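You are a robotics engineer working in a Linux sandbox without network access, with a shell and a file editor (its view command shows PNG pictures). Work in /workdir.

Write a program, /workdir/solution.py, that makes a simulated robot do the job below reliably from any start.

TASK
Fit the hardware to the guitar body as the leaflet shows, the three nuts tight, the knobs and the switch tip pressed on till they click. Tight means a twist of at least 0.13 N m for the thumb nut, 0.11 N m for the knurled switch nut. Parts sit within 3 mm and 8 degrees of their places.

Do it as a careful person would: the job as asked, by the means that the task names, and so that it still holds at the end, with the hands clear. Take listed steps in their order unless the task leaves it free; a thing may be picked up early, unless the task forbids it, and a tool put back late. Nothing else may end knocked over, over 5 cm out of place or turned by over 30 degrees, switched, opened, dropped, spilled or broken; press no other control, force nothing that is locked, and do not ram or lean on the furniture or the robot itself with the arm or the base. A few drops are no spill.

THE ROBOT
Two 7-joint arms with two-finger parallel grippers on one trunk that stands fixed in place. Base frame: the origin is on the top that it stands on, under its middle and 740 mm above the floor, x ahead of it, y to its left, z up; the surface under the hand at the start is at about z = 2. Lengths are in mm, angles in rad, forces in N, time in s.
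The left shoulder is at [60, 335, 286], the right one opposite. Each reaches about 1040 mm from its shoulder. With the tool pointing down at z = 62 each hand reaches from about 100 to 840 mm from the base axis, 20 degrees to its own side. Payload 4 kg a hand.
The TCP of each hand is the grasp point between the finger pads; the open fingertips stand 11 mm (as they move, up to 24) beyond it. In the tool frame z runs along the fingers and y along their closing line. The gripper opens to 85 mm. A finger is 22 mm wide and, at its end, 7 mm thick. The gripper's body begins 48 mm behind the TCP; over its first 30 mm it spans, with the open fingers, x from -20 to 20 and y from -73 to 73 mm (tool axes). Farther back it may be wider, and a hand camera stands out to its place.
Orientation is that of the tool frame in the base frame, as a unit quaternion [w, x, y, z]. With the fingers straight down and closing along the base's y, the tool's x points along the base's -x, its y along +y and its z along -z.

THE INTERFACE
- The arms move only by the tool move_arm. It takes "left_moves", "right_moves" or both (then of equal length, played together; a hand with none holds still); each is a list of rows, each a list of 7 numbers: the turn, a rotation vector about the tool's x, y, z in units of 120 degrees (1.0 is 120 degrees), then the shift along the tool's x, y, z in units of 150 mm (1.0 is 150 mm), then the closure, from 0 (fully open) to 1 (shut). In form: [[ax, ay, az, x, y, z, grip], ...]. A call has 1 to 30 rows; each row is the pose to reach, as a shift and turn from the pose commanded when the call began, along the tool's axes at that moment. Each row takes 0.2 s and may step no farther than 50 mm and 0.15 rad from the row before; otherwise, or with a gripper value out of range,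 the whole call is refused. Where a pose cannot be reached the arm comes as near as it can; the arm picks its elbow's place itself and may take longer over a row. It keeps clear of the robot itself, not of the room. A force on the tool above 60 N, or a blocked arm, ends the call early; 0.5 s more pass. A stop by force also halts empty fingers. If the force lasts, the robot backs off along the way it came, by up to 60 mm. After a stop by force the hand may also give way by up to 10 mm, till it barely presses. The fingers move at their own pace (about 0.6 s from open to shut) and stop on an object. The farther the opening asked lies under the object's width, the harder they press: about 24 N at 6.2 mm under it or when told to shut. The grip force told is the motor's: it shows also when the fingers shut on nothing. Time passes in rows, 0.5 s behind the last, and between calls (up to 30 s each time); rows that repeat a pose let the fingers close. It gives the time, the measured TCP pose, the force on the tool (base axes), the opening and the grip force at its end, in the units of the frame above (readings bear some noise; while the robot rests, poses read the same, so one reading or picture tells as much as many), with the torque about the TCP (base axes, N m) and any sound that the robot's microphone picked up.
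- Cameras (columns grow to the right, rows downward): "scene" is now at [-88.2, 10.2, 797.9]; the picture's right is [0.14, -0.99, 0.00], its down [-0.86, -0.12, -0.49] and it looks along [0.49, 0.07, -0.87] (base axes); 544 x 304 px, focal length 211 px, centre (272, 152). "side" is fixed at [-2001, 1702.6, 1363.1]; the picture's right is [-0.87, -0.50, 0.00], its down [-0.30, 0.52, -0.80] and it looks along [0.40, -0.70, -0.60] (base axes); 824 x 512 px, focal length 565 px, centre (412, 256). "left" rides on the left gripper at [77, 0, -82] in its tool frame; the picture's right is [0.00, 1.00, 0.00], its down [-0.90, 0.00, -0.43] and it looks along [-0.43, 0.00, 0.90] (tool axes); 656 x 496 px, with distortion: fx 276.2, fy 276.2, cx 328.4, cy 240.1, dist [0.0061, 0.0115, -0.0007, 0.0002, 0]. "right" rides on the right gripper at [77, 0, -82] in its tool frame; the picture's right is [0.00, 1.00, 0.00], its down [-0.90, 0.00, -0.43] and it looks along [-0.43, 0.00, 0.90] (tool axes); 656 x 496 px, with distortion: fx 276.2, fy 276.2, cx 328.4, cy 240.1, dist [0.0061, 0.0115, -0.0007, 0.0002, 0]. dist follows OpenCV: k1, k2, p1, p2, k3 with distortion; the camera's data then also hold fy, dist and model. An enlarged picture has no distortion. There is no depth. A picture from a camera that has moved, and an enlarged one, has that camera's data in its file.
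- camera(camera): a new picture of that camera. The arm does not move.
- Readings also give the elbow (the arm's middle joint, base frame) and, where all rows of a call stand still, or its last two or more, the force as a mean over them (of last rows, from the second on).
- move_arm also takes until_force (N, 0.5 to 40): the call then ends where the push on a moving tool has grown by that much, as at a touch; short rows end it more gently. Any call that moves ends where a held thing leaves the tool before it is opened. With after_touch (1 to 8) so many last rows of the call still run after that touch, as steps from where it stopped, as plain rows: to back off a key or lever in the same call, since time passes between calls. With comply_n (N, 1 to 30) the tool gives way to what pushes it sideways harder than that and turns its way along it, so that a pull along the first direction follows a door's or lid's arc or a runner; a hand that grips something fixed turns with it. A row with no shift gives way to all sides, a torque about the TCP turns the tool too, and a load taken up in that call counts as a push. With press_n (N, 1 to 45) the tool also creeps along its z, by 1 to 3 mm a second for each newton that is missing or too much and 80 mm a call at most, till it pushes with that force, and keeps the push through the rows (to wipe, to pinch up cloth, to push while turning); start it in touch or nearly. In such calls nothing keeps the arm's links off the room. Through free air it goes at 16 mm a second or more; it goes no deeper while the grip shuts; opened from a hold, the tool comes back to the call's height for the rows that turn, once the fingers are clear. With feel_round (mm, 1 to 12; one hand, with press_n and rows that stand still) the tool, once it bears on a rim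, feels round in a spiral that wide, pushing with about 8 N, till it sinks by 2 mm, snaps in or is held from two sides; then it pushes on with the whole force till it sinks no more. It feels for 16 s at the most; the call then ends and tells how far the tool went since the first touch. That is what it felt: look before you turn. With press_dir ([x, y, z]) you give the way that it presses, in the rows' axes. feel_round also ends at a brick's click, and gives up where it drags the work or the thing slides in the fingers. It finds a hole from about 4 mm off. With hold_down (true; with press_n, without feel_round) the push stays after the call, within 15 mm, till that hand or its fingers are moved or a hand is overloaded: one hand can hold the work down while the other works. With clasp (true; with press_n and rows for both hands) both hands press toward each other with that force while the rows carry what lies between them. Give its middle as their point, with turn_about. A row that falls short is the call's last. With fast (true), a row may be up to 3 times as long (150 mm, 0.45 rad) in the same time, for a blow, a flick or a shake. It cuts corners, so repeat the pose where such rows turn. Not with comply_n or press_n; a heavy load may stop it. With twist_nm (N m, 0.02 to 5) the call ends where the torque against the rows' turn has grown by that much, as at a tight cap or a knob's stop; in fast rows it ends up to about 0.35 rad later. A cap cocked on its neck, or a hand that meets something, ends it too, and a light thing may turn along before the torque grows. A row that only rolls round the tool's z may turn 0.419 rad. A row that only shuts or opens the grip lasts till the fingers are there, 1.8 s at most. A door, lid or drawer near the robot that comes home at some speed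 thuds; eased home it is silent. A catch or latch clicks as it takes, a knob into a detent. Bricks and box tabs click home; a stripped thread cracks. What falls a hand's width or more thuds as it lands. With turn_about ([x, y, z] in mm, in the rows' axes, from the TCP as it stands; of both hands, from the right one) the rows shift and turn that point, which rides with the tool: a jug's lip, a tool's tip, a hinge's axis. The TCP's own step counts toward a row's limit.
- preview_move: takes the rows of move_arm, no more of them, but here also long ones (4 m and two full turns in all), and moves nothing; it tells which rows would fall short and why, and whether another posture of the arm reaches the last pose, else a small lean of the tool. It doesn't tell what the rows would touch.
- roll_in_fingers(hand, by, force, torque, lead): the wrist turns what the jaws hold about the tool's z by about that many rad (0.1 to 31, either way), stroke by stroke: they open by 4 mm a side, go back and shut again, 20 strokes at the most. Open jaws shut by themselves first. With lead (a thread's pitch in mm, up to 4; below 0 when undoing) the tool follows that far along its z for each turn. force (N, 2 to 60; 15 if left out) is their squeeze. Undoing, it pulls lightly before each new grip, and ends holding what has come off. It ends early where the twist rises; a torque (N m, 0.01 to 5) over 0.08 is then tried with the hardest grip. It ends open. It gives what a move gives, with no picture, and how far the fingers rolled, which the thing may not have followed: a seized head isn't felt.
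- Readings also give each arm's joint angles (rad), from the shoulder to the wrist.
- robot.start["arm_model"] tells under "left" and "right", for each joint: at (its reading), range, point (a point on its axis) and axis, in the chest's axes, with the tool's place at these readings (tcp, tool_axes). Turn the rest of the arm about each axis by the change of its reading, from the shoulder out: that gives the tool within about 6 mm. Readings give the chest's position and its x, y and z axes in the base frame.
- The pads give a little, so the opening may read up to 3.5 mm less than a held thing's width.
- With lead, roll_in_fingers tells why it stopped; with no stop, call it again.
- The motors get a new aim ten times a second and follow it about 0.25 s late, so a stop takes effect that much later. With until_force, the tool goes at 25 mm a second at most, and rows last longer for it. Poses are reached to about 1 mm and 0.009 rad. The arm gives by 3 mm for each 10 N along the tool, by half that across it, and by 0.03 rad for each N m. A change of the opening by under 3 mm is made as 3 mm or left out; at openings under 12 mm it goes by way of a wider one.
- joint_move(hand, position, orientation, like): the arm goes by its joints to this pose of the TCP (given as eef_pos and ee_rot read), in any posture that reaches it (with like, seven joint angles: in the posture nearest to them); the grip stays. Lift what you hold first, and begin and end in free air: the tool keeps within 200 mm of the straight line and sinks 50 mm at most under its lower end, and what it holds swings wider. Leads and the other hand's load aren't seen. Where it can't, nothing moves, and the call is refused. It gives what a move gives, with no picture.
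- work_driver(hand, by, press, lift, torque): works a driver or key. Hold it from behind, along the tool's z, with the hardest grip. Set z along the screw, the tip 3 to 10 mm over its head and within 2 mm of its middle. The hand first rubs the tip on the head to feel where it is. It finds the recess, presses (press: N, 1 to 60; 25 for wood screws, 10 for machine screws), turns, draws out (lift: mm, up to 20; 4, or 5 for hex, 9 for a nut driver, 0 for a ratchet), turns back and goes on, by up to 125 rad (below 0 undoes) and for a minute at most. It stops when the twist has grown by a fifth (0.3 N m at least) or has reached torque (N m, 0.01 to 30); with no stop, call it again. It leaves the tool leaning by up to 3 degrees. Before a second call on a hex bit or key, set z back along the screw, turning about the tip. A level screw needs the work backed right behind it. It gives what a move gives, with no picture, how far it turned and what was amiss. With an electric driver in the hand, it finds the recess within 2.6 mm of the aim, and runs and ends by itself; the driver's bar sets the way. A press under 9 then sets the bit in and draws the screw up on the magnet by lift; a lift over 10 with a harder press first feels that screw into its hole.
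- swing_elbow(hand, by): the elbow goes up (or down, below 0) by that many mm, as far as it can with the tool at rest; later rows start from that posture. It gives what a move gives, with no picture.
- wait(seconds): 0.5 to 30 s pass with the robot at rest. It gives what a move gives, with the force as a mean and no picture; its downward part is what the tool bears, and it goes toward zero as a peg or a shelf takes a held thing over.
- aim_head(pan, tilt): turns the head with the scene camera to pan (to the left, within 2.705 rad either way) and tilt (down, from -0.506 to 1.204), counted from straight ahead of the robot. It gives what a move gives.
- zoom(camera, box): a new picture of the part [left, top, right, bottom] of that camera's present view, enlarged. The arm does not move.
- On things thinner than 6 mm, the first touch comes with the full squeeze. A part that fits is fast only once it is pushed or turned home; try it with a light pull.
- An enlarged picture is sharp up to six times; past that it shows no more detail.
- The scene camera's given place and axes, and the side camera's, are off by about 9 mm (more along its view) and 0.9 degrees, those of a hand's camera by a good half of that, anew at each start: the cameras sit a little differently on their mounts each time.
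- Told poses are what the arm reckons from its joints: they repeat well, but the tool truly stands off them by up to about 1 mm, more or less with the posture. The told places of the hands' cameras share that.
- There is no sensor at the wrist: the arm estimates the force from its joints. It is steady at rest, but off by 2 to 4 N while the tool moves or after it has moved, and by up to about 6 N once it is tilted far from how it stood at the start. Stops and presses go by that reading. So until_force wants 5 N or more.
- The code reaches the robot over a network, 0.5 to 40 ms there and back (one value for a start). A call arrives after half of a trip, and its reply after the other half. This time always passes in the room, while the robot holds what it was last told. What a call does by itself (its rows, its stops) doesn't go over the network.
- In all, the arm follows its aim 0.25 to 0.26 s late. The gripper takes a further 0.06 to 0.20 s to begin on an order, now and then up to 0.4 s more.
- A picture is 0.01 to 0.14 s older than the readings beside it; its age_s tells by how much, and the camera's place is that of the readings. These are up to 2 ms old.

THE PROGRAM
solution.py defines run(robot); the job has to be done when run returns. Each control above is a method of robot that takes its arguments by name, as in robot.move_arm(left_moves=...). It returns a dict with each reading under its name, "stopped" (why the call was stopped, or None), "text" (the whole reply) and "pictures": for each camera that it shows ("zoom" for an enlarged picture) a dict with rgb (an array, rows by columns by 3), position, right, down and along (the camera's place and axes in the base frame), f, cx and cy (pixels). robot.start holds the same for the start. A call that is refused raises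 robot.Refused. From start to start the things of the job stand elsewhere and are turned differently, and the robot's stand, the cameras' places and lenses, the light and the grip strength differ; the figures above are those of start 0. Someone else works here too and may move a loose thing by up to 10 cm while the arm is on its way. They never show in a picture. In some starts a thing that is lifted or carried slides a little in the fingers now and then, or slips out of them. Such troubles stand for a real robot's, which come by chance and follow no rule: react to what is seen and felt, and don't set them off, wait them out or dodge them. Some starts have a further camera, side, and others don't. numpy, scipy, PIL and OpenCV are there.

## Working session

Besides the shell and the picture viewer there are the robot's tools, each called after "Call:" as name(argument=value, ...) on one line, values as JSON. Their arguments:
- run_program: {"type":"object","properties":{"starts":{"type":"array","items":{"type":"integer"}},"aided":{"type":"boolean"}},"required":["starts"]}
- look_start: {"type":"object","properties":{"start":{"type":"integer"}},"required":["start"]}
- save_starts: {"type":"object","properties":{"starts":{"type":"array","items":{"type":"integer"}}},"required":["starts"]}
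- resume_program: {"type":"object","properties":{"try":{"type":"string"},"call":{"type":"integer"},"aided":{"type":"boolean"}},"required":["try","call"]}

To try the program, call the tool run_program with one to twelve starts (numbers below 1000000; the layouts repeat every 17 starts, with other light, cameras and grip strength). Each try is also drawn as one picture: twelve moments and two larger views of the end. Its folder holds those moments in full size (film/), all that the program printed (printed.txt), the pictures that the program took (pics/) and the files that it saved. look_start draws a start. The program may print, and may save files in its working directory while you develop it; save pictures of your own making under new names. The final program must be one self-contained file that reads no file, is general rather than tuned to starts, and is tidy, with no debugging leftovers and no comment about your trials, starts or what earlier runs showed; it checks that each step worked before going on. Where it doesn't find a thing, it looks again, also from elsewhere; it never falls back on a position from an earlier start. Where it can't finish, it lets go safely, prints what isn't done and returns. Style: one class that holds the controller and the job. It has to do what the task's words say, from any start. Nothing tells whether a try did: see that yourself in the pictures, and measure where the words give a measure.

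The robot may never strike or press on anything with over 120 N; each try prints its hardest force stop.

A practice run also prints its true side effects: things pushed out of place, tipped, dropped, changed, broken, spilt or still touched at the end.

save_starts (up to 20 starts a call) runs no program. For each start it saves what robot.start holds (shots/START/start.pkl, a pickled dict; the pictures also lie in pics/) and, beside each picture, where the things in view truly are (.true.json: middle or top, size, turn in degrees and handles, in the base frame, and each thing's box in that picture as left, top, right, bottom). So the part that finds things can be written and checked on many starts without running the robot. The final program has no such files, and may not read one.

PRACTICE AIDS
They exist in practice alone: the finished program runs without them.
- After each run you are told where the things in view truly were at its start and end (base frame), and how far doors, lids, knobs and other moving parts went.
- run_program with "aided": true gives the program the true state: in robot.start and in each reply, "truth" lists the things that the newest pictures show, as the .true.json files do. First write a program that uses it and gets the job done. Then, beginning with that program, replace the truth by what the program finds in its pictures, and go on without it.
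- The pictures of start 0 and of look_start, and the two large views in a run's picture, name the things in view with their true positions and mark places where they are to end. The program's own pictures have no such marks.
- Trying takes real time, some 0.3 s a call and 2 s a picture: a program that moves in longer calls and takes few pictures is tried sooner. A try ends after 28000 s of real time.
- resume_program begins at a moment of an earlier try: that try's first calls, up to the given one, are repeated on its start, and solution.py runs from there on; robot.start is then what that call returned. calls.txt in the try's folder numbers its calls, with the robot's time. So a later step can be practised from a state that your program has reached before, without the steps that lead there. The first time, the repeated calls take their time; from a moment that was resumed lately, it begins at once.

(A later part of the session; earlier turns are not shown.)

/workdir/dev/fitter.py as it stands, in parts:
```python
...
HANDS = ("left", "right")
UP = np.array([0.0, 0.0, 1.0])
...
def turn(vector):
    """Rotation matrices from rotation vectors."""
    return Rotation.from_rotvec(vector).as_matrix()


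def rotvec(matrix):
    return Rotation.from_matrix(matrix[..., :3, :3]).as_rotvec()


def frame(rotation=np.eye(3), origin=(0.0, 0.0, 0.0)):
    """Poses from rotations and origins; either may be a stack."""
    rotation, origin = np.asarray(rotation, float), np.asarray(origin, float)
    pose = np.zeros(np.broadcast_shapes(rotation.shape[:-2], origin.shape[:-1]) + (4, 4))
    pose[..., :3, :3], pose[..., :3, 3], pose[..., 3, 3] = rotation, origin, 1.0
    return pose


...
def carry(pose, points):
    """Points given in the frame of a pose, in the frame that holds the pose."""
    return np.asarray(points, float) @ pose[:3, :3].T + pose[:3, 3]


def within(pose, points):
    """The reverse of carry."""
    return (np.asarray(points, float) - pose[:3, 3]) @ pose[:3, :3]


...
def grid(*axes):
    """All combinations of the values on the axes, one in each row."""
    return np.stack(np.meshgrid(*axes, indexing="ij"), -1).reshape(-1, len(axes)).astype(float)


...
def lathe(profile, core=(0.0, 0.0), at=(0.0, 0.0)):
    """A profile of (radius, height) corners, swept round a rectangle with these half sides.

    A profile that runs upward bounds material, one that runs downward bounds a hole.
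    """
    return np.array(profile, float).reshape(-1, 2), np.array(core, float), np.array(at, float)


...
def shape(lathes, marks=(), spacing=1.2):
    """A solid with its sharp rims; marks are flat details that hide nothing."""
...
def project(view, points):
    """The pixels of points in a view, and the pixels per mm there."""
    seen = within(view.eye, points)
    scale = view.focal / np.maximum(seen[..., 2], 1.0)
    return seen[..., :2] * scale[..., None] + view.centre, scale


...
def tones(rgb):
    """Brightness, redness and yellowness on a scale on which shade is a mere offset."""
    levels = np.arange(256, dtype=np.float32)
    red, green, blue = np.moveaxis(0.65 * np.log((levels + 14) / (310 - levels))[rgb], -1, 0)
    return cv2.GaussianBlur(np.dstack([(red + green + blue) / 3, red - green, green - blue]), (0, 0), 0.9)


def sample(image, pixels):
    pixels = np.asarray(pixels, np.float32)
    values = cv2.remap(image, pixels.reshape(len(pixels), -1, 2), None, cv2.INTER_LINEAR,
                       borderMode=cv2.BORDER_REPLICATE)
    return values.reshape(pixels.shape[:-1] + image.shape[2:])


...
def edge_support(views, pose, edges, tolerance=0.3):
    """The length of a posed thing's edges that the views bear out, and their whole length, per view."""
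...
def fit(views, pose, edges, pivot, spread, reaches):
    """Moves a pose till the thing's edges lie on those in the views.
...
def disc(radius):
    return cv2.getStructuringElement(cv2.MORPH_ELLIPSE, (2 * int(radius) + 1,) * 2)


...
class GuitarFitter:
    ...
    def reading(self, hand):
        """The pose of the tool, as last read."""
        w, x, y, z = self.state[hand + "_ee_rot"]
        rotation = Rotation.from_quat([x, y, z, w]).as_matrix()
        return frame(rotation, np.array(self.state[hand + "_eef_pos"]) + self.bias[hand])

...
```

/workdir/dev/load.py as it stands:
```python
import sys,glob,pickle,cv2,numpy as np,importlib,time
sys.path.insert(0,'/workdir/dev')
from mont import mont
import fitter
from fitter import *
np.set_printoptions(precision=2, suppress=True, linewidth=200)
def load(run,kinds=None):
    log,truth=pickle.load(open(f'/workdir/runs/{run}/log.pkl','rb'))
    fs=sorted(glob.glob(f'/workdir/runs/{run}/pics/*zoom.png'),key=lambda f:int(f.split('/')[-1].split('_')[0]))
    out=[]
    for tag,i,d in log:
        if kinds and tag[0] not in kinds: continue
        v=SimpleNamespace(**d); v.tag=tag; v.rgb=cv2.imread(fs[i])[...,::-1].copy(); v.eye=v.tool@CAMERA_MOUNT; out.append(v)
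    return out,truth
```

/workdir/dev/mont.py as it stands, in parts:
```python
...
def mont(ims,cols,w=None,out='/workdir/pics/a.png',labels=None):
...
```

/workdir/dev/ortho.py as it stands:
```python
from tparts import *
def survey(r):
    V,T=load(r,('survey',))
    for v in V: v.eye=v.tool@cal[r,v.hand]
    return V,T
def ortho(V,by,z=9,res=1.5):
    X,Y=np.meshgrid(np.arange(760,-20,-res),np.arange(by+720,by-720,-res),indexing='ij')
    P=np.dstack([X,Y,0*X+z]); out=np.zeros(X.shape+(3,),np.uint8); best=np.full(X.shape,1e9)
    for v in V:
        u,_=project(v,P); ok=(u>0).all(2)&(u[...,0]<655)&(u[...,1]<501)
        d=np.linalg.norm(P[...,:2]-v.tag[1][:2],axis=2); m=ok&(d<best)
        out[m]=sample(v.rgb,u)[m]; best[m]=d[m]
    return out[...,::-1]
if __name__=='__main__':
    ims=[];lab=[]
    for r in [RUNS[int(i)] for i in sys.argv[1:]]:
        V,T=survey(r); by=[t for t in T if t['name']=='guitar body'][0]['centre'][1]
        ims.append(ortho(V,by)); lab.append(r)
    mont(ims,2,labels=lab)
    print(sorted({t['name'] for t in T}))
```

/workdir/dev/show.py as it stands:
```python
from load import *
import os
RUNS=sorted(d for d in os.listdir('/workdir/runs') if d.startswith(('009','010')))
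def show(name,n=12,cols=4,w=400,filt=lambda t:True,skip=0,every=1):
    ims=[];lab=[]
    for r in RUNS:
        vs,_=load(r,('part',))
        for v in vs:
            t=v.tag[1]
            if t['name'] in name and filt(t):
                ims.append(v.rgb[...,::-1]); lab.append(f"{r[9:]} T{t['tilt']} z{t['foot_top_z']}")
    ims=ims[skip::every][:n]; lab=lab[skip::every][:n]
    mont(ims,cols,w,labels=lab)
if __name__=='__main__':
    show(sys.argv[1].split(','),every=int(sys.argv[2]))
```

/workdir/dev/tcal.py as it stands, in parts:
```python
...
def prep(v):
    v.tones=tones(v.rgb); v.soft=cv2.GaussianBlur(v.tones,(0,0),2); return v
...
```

View /workdir/pics/a.png

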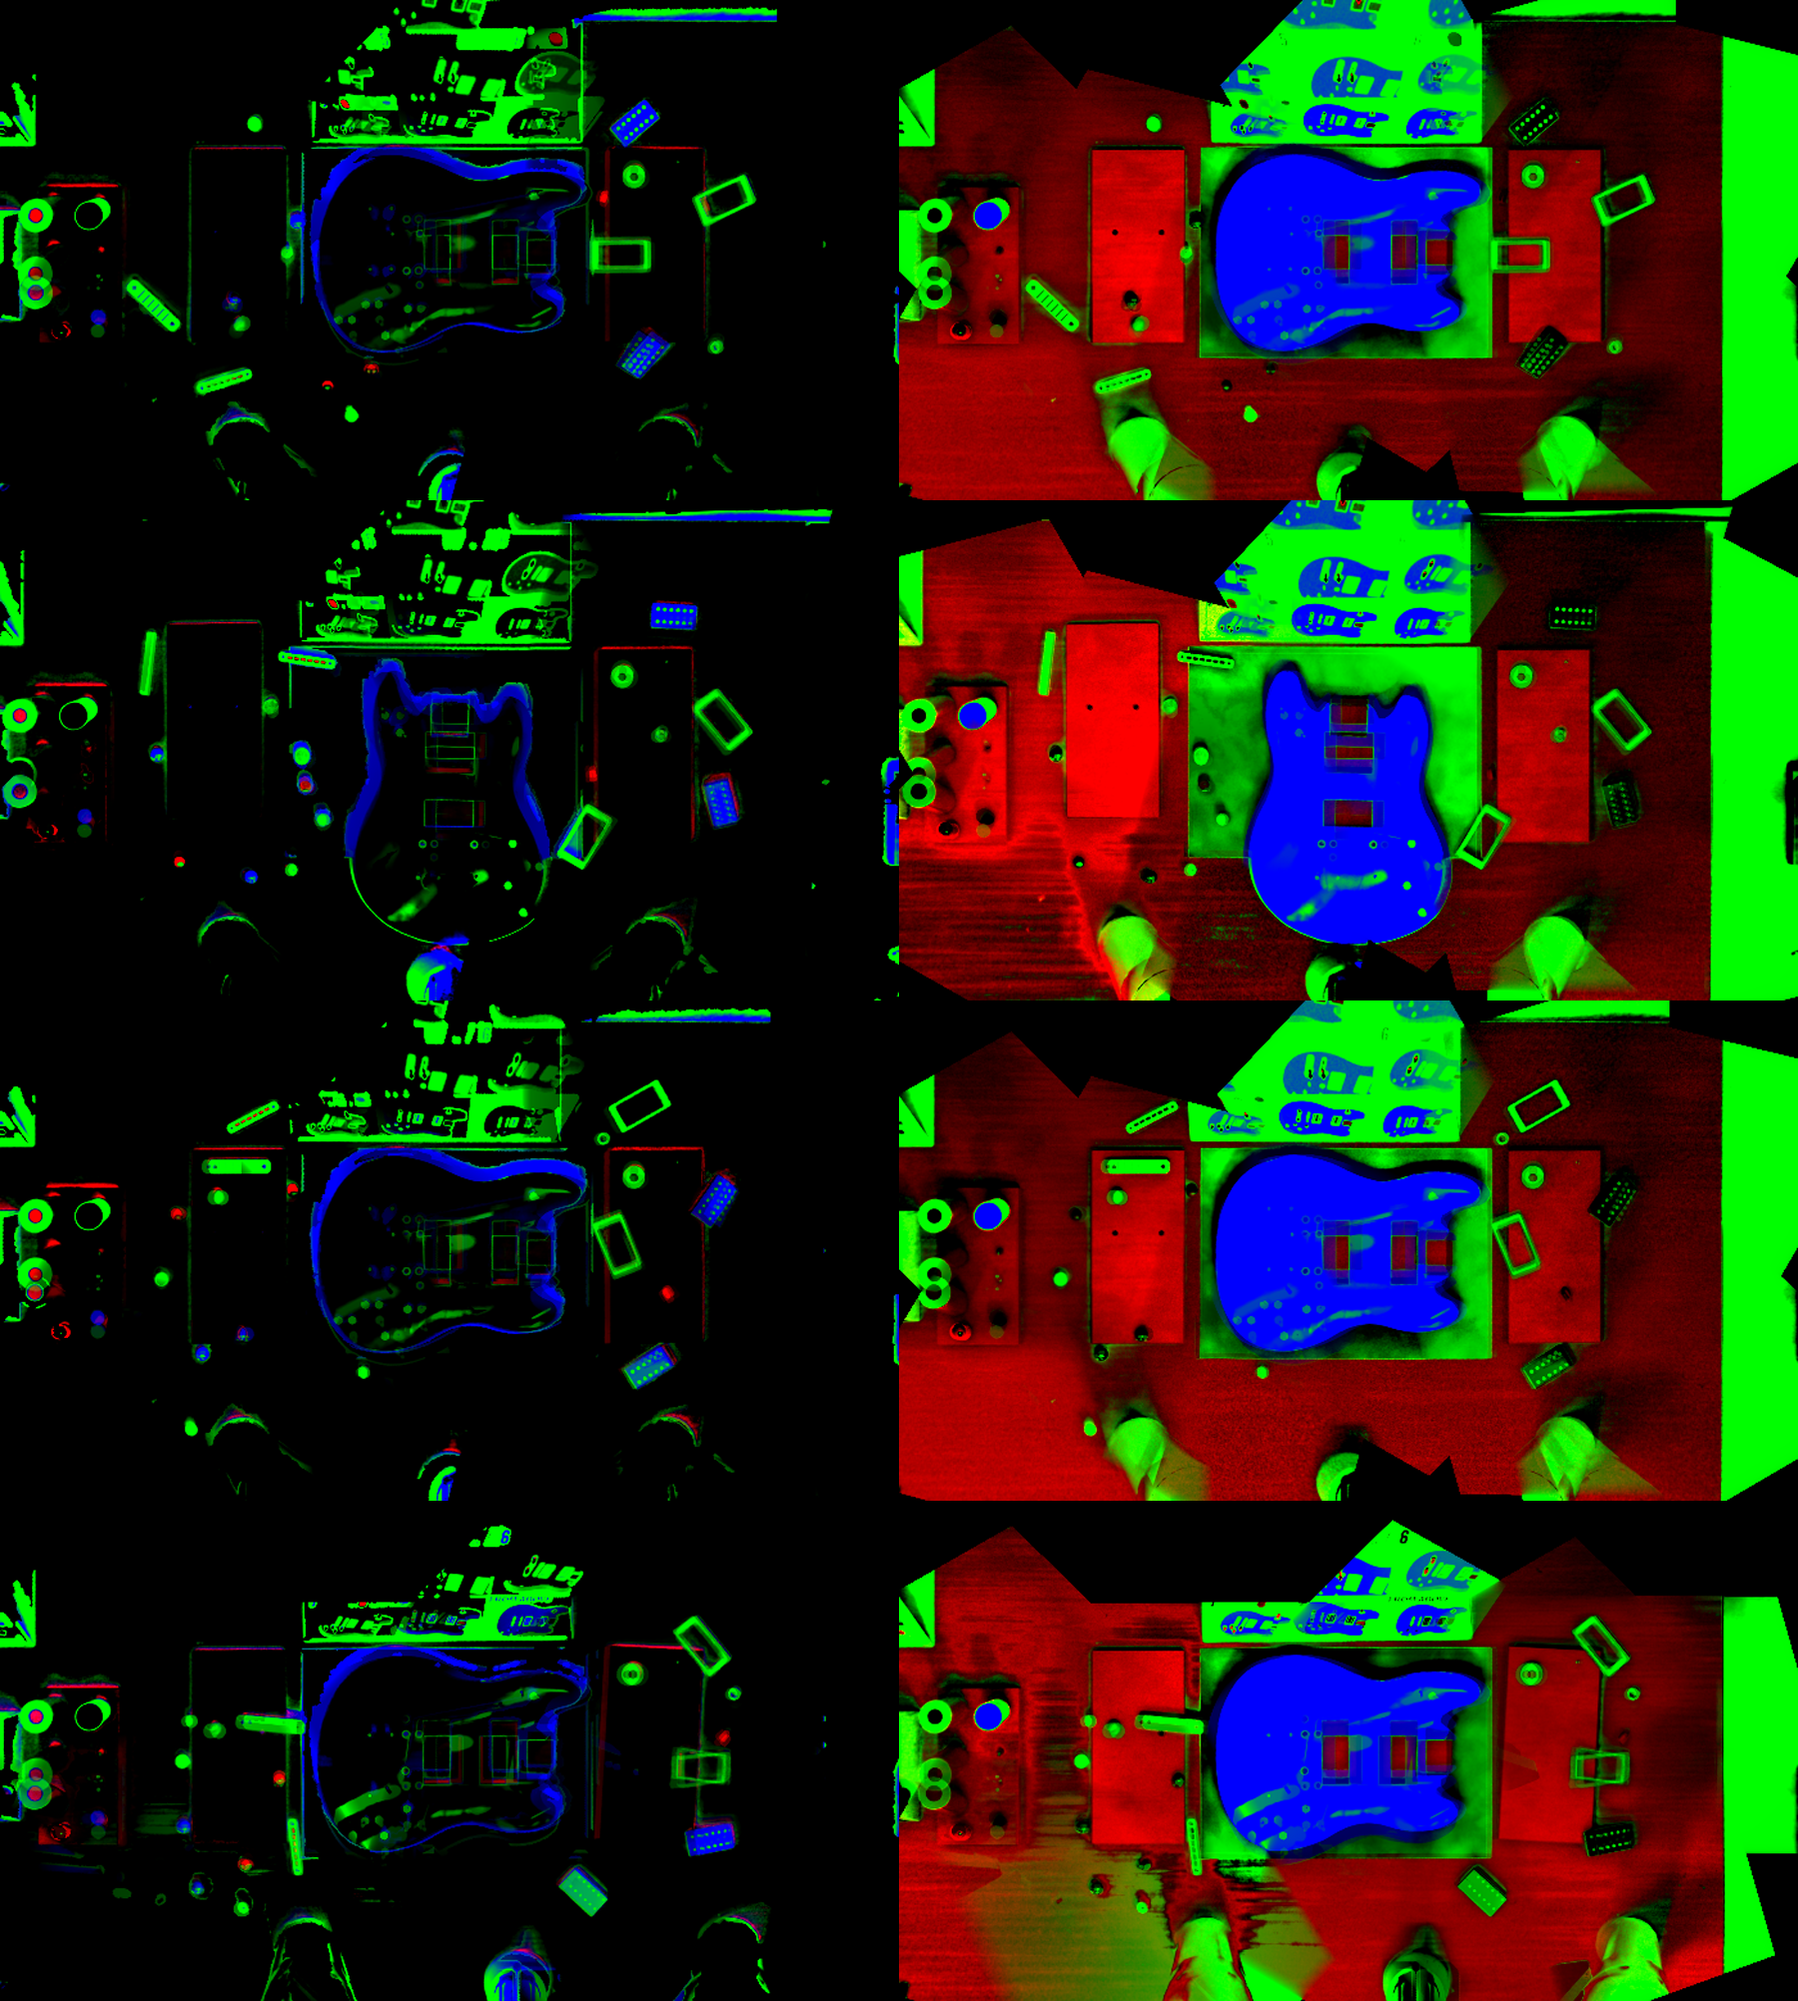

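```bash
cd /workdir/dev; python3 - <<'EOF'
import pickle,numpy as np
np.set_printoptions(precision=2,suppress=True,linewidth=200)
c=pickle.load(open('cal007.pkl','rb'))
names="bx by yaw top cw cl c2 bX bY br bR bz sX sY sz sr p1X p1Y p2X p2Y p3X p3Y p4X p4Y pz pr wX wY wz wr wbz wbr".split()
X=np.array([v[6:] for v in c.values()])
print(' '.join(f'{n}={m:.2f}({s:.2f})' for n,m,s in zip(names,np.median(X,0),X.std(0))))
EOF
cat > outl.py <<'EOF'
from ortho import *
B=shape([],[lathe([(0.2,0)],(19.4,35.4),(x,0)) for x in(0,98)]+[lathe([(r,0.2)],at=(-44,y)) for r in(4.1,6.5) for y in(-37,37)]+[lathe([(3,13.5)],at=a) for a in((-42,-92),(-102,-86),(-74,-130),(-140,-108))],2)
e=lambda v,p:B.rims
acc=[]
for i in(0,1,4,5,8):
    V,T=survey(RUNS[i]); V=[prep(v) for v in V]; b=[t for t in T if t['name']=='guitar body'][0]
    R=turn(np.radians(b['yaw'])*UP); p=frame(R,np.r_[b['centre'][:2],45.5]-R@[17,0,0])
    p=fit(V,p,e,np.zeros(3),[5,5,2,.002,.002,.05],[3,2,1,.6]); print(p[:3,3],rotvec(p),edge_support(V,p,e,.5))
    G=grid(np.arange(-230,260),np.arange(-180,180),[-20]); P=carry(p,G).reshape(490,360,3); m=np.ones((490,360),np.float32)
    for v in V:
        u,_=project(v,P); ok=(u>2).all(2)&(u[...,0]<653)&(u[...,1]<499)
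        t=(v.tones[...,1]<-0.15).astype(np.uint8); t=ndimage.binary_fill_holes(cv2.morphologyEx(t,cv2.MORPH_CLOSE,disc(4))).astype(np.float32)
        m=np.where(ok,np.minimum(m,sample(t,u)),m)
    acc.append(m)
m=ndimage.binary_fill_holes(np.mean(acc,0)>.3).astype(np.uint8)
m[230+40:230+160,180-45:180+45]=1
m=cv2.morphologyEx(m,cv2.MORPH_OPEN,disc(4))
c=max(cv2.findContours(m,cv2.RETR_EXTERNAL,cv2.CHAIN_APPROX_NONE)[0],key=len); a=cv2.approxPolyDP(c,1.8,True)
print([(int(y-230),int(x-180)) for x,y in a[:,0]])
im=cv2.cvtColor((np.mean(acc,0)*255).astype(np.uint8),cv2.COLOR_GRAY2BGR); cv2.polylines(im,[a],True,(0,0,255)); mont([im],1,600)
EOF
python3 outl.py
```

```text
bx=365.13(0.24) by=24.23(0.39) yaw=-89.95(0.04) top=45.33(0.24) cw=39.24(0.10) cl=71.24(0.16) c2=97.94(0.08) bX=-44.06(0.03) bY=37.04(0.04) br=4.09(0.09) bR=6.53(0.08) bz=45.24(0.36) sX=-90.02(0.07) sY=41.02(0.06) sz=66.25(0.36) sr=2.89(0.08) p1X=-74.16(0.04) p1Y=-130.06(0.11) p2X=-140.23(0.08) p2Y=-108.05(0.14) p3X=-42.08(0.04) p3Y=-92.12(0.08) p4X=-102.12(0.01) p4Y=-86.07(0.11) pz=58.73(0.28) pr=2.97(0.04) wX=135.96(0.17) wY=91.73(0.53) wz=70.74(0.28) wr=2.10(0.26) wbz=53.70(0.37) wbr=5.98(0.22)
[364.96  24.76  44.96] [ 0.    0.   -1.57] (np.float64(132.02156786078314), np.float64(194.00983123177062))
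[ 237.07 -594.2    45.15] [-0.01  0.    3.11] (np.float64(184.3095796104902), np.float64(261.47433904695856))
[266.72  -9.22  44.93] [-0.   -0.   -0.01] (np.float64(108.26214695787374), np.float64(158.86386574836777))
[365.39  25.13  44.56] [ 0.    0.   -1.57] (np.float64(145.52257635342147), np.float64(192.46247120827064))
[364.47  25.1   45.22] [ 0.   -0.   -1.57] (np.float64(116.87530113003265), np.float64(193.98688148627076))
[(-174, -106), (-166, -119), (-141, -138), (-115, -149), (-93, -153), (-56, -152), (-20, -138), (14, -120), (46, -111), (63, -112), (113, -124), (156, -121), (177, -113), (187, -105), (192, -93), (189, -77), (163, -66), (159, -61), (160, -47), (173, -34), (170, -30), (159, -30), (159, 30), (174, 32), (170, 47), (181, 68), (208, 76), (220, 84), (225, 96), (221, 112), (210, 120), (207, 128), (189, 141), (169, 143), (139, 141), (130, 144), (107, 138), (85, 127), (69, 126), (52, 129), (29, 138), (24, 136), (1, 145), (-6, 143), (-43, 154), (-85, 153), (-89, 157), (-104, 160), (-126, 152), (-138, 143), (-157, 119), (-162, 117), (-168, 103), (-176, 97), (-175, 87), (-189, 49), (-196, 10), (-194, -25), (-198, -30), (-198, -40), (-193, -46), (-188, -72)]/workdir/dev/fitter.py:294: RuntimeWarning: Mean of empty slice.
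  return points, pixels, normals, scale, length / crowding(pixels / scale.mean(), along, length, tolerance)
numpy/_core/_methods.py:144: RuntimeWarning: invalid value encountered in scalar divide
  ret = ret.dtype.type(ret / rcount)
```

View /workdir/pics/a.png

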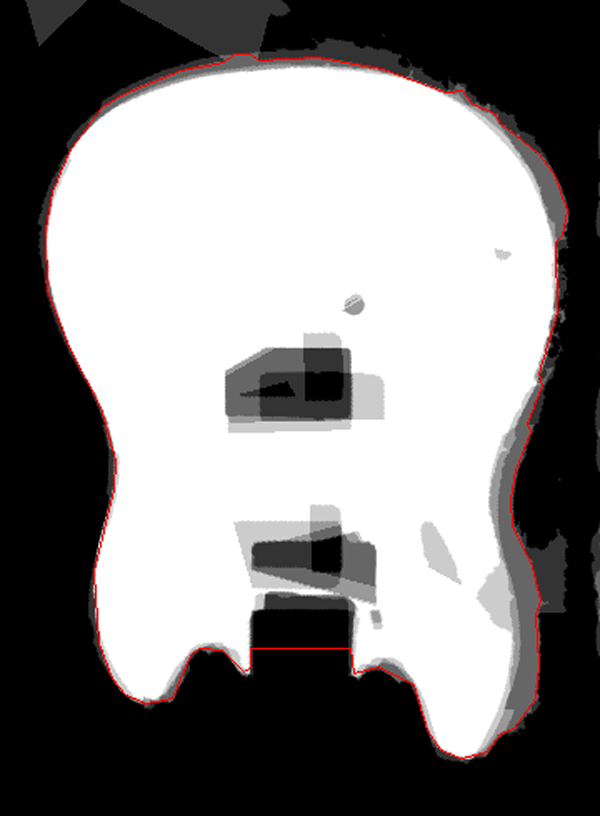

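```bash
cd /workdir/dev; python3 - <<'EOF'
from show import *
for r in RUNS[2:6]:
    V,_=load(r)
    for h in HANDS:
        L=[v for v in V if v.hand==h and hasattr(v,'reading')]
        db=np.array([v.tool[:3,3]-v.reading[:3,3] for v in L]); dt=np.array([within(v.reading,v.tool[:3,3]) for v in L]); rt=np.array([rotvec(np.linalg.inv(v.reading)@v.tool) for v in L])*1000;rb=np.array([rotvec(v.tool@np.linalg.inv(v.reading)) for v in L])*1000
        print(r,h,'base',db.mean(0),db.std(0),'tool',dt.mean(0),dt.std(0),'rot t',rt.std(0),'b',rb.mean(0),rb.std(0),'open',np.std([v.opening for v in L if v.opening>80]).round(2),np.mean([v.opening for v in L if v.opening>80]).round(2),[v.opening for v in L if v.opening<80])
EOF
grep -n "no view" -c /workdir/runs/010_*/printed.txt; sed -n 1,12p /workdir/runs/010_start198/printed.txt; sed -n 60,90p /workdir/runs/010_start198/calls.txt | cut -c1-170
```

```text
010_start108 left base [-0.04  0.62 -0.4 ] [0.17 0.17 0.17] tool [-0.16 -0.25  0.37] [0.52 0.34 0.18] rot t [1.56 0.85 0.85] b [-0.72 -1.84 -0.83] [0.95 0.66 0.82] open 0.0 85.1 [30.1]
010_start108 right base [ 0.31  0.13 -0.93] [0.11 0.09 0.1 ] tool [0.15 0.06 0.92] [0.3  0.16 0.1 ] rot t [1.69 0.81 1.06] b [ 0.23 -2.51 -0.19] [0.47 0.59 1.33] open 0.12 84.86 [30.4]
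010_start126 left base [-0.45 -0.31 -0.34] [0.19 0.19 0.15] tool [-0.37  0.23  0.3 ] [0.32 0.35 0.12] rot t [0.72 0.86 0.6 ] b [ 0.15 -1.62  1.48] [1.   0.92 0.6 ] open 0.0 85.3 [29.6]
010_start126 right base [ 0.04  0.18 -0.77] [0.24 0.15 0.11] tool [-0.03  0.04  0.76] [0.27 0.2  0.13] rot t [1.02 0.69 0.76] b [ 0.35 -0.78  2.04] [0.7  1.07 0.75] open 0.14 84.85 [30.4]
010_start144 left base [ 0.92  0.12 -0.34] [0.13 0.16 0.09] tool [ 0.41 -0.11  0.44] [0.34 0.69 0.21] rot t [1.4  0.82 0.82] b [-0.17 -2.26 -1.46] [1.2  0.84 0.92] open 0.0 85.0 [30.1]
010_start144 right base [ 0.18 -0.2  -0.96] [0.15 0.17 0.18] tool [-0.12  0.21  0.97] [0.18 0.17 0.18] rot t [1.03 1.01 0.8 ] b [ 0.88 -2.25 -1.14] [1.03 0.8  0.72] open 0.0 85.0 [30.4]
010_start162 left base [-0.21  0.79 -0.3 ] [0.15 0.14 0.16] tool [ 0.11 -0.33  0.33] [0.55 0.49 0.22] rot t [0.82 0.62 0.62] b [ 0.52 -0.11 -0.63] [0.77 0.84 0.67] open 0.28 84.91 [29.6]
010_start162 right base [ 0.15  0.18 -0.88] [0.14 0.2  0.18] tool [ 0.08 -0.1   0.87] [0.22 0.24 0.19] rot t [0.58 0.46 0.74] b [ 0.4  -0.54 -0.88] [0.68 0.88 0.72] open 0.23 84.81 [30.3]
/workdir/runs/010_start108/printed.txt:0
/workdir/runs/010_start126/printed.txt:1
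/workdir/runs/010_start144/printed.txt:2
/workdir/runs/010_start162/printed.txt:0
/workdir/runs/010_start18/printed.txt:0
/workdir/runs/010_start180/printed.txt:1
/workdir/runs/010_start198/printed.txt:6
/workdir/runs/010_start216/printed.txt:2
/workdir/runs/010_start36/printed.txt:2
/workdir/runs/010_start54/printed.txt:0
/workdir/runs/010_start72/printed.txt:0
/workdir/runs/010_start90/printed.txt:0
17 parts
no view [ 95.35658692 406.48234589  23.24151307]
no view [ 184.11353895 -305.08390224   10.64072692]
no view [ 184.11353895 -305.08390224   10.64072692]
no view [ 302.5716765  -329.82704343   29.76875702]
no view [ 302.5716765  -329.82704343   29.76875702]
no view [ 302.5716765  -329.82704343   29.76875702]
60 159.3 s move_arm
61 159.3 s zoom
62 163.1 s move_arm
63 163.1 s zoom
64 170.1 s move_arm
65 174.2 s move_arm
66 179.0 s move_arm
67 179.0 s zoom
68 181.0 s move_arm
69 181.0 s zoom
70 183.1 s move_arm
71 183.2 s zoom
72 185.2 s move_arm
73 185.2 s zoom
74 191.3 s move_arm
75 198.0 s move_arm
76 201.9 s move_arm
77 201.9 s zoom
78 203.9 s move_arm
79 203.9 s zoom
80 210.8 s move_arm
81 214.1 s move_arm
82 219.3 s move_arm
83 219.3 s zoom
84 221.3 s move_arm
85 221.3 s zoom
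86 223.4 s move_arm
87 223.4 s zoom
88 225.4 s move_arm
89 225.4 s zoom
90 232.0 s move_arm
```

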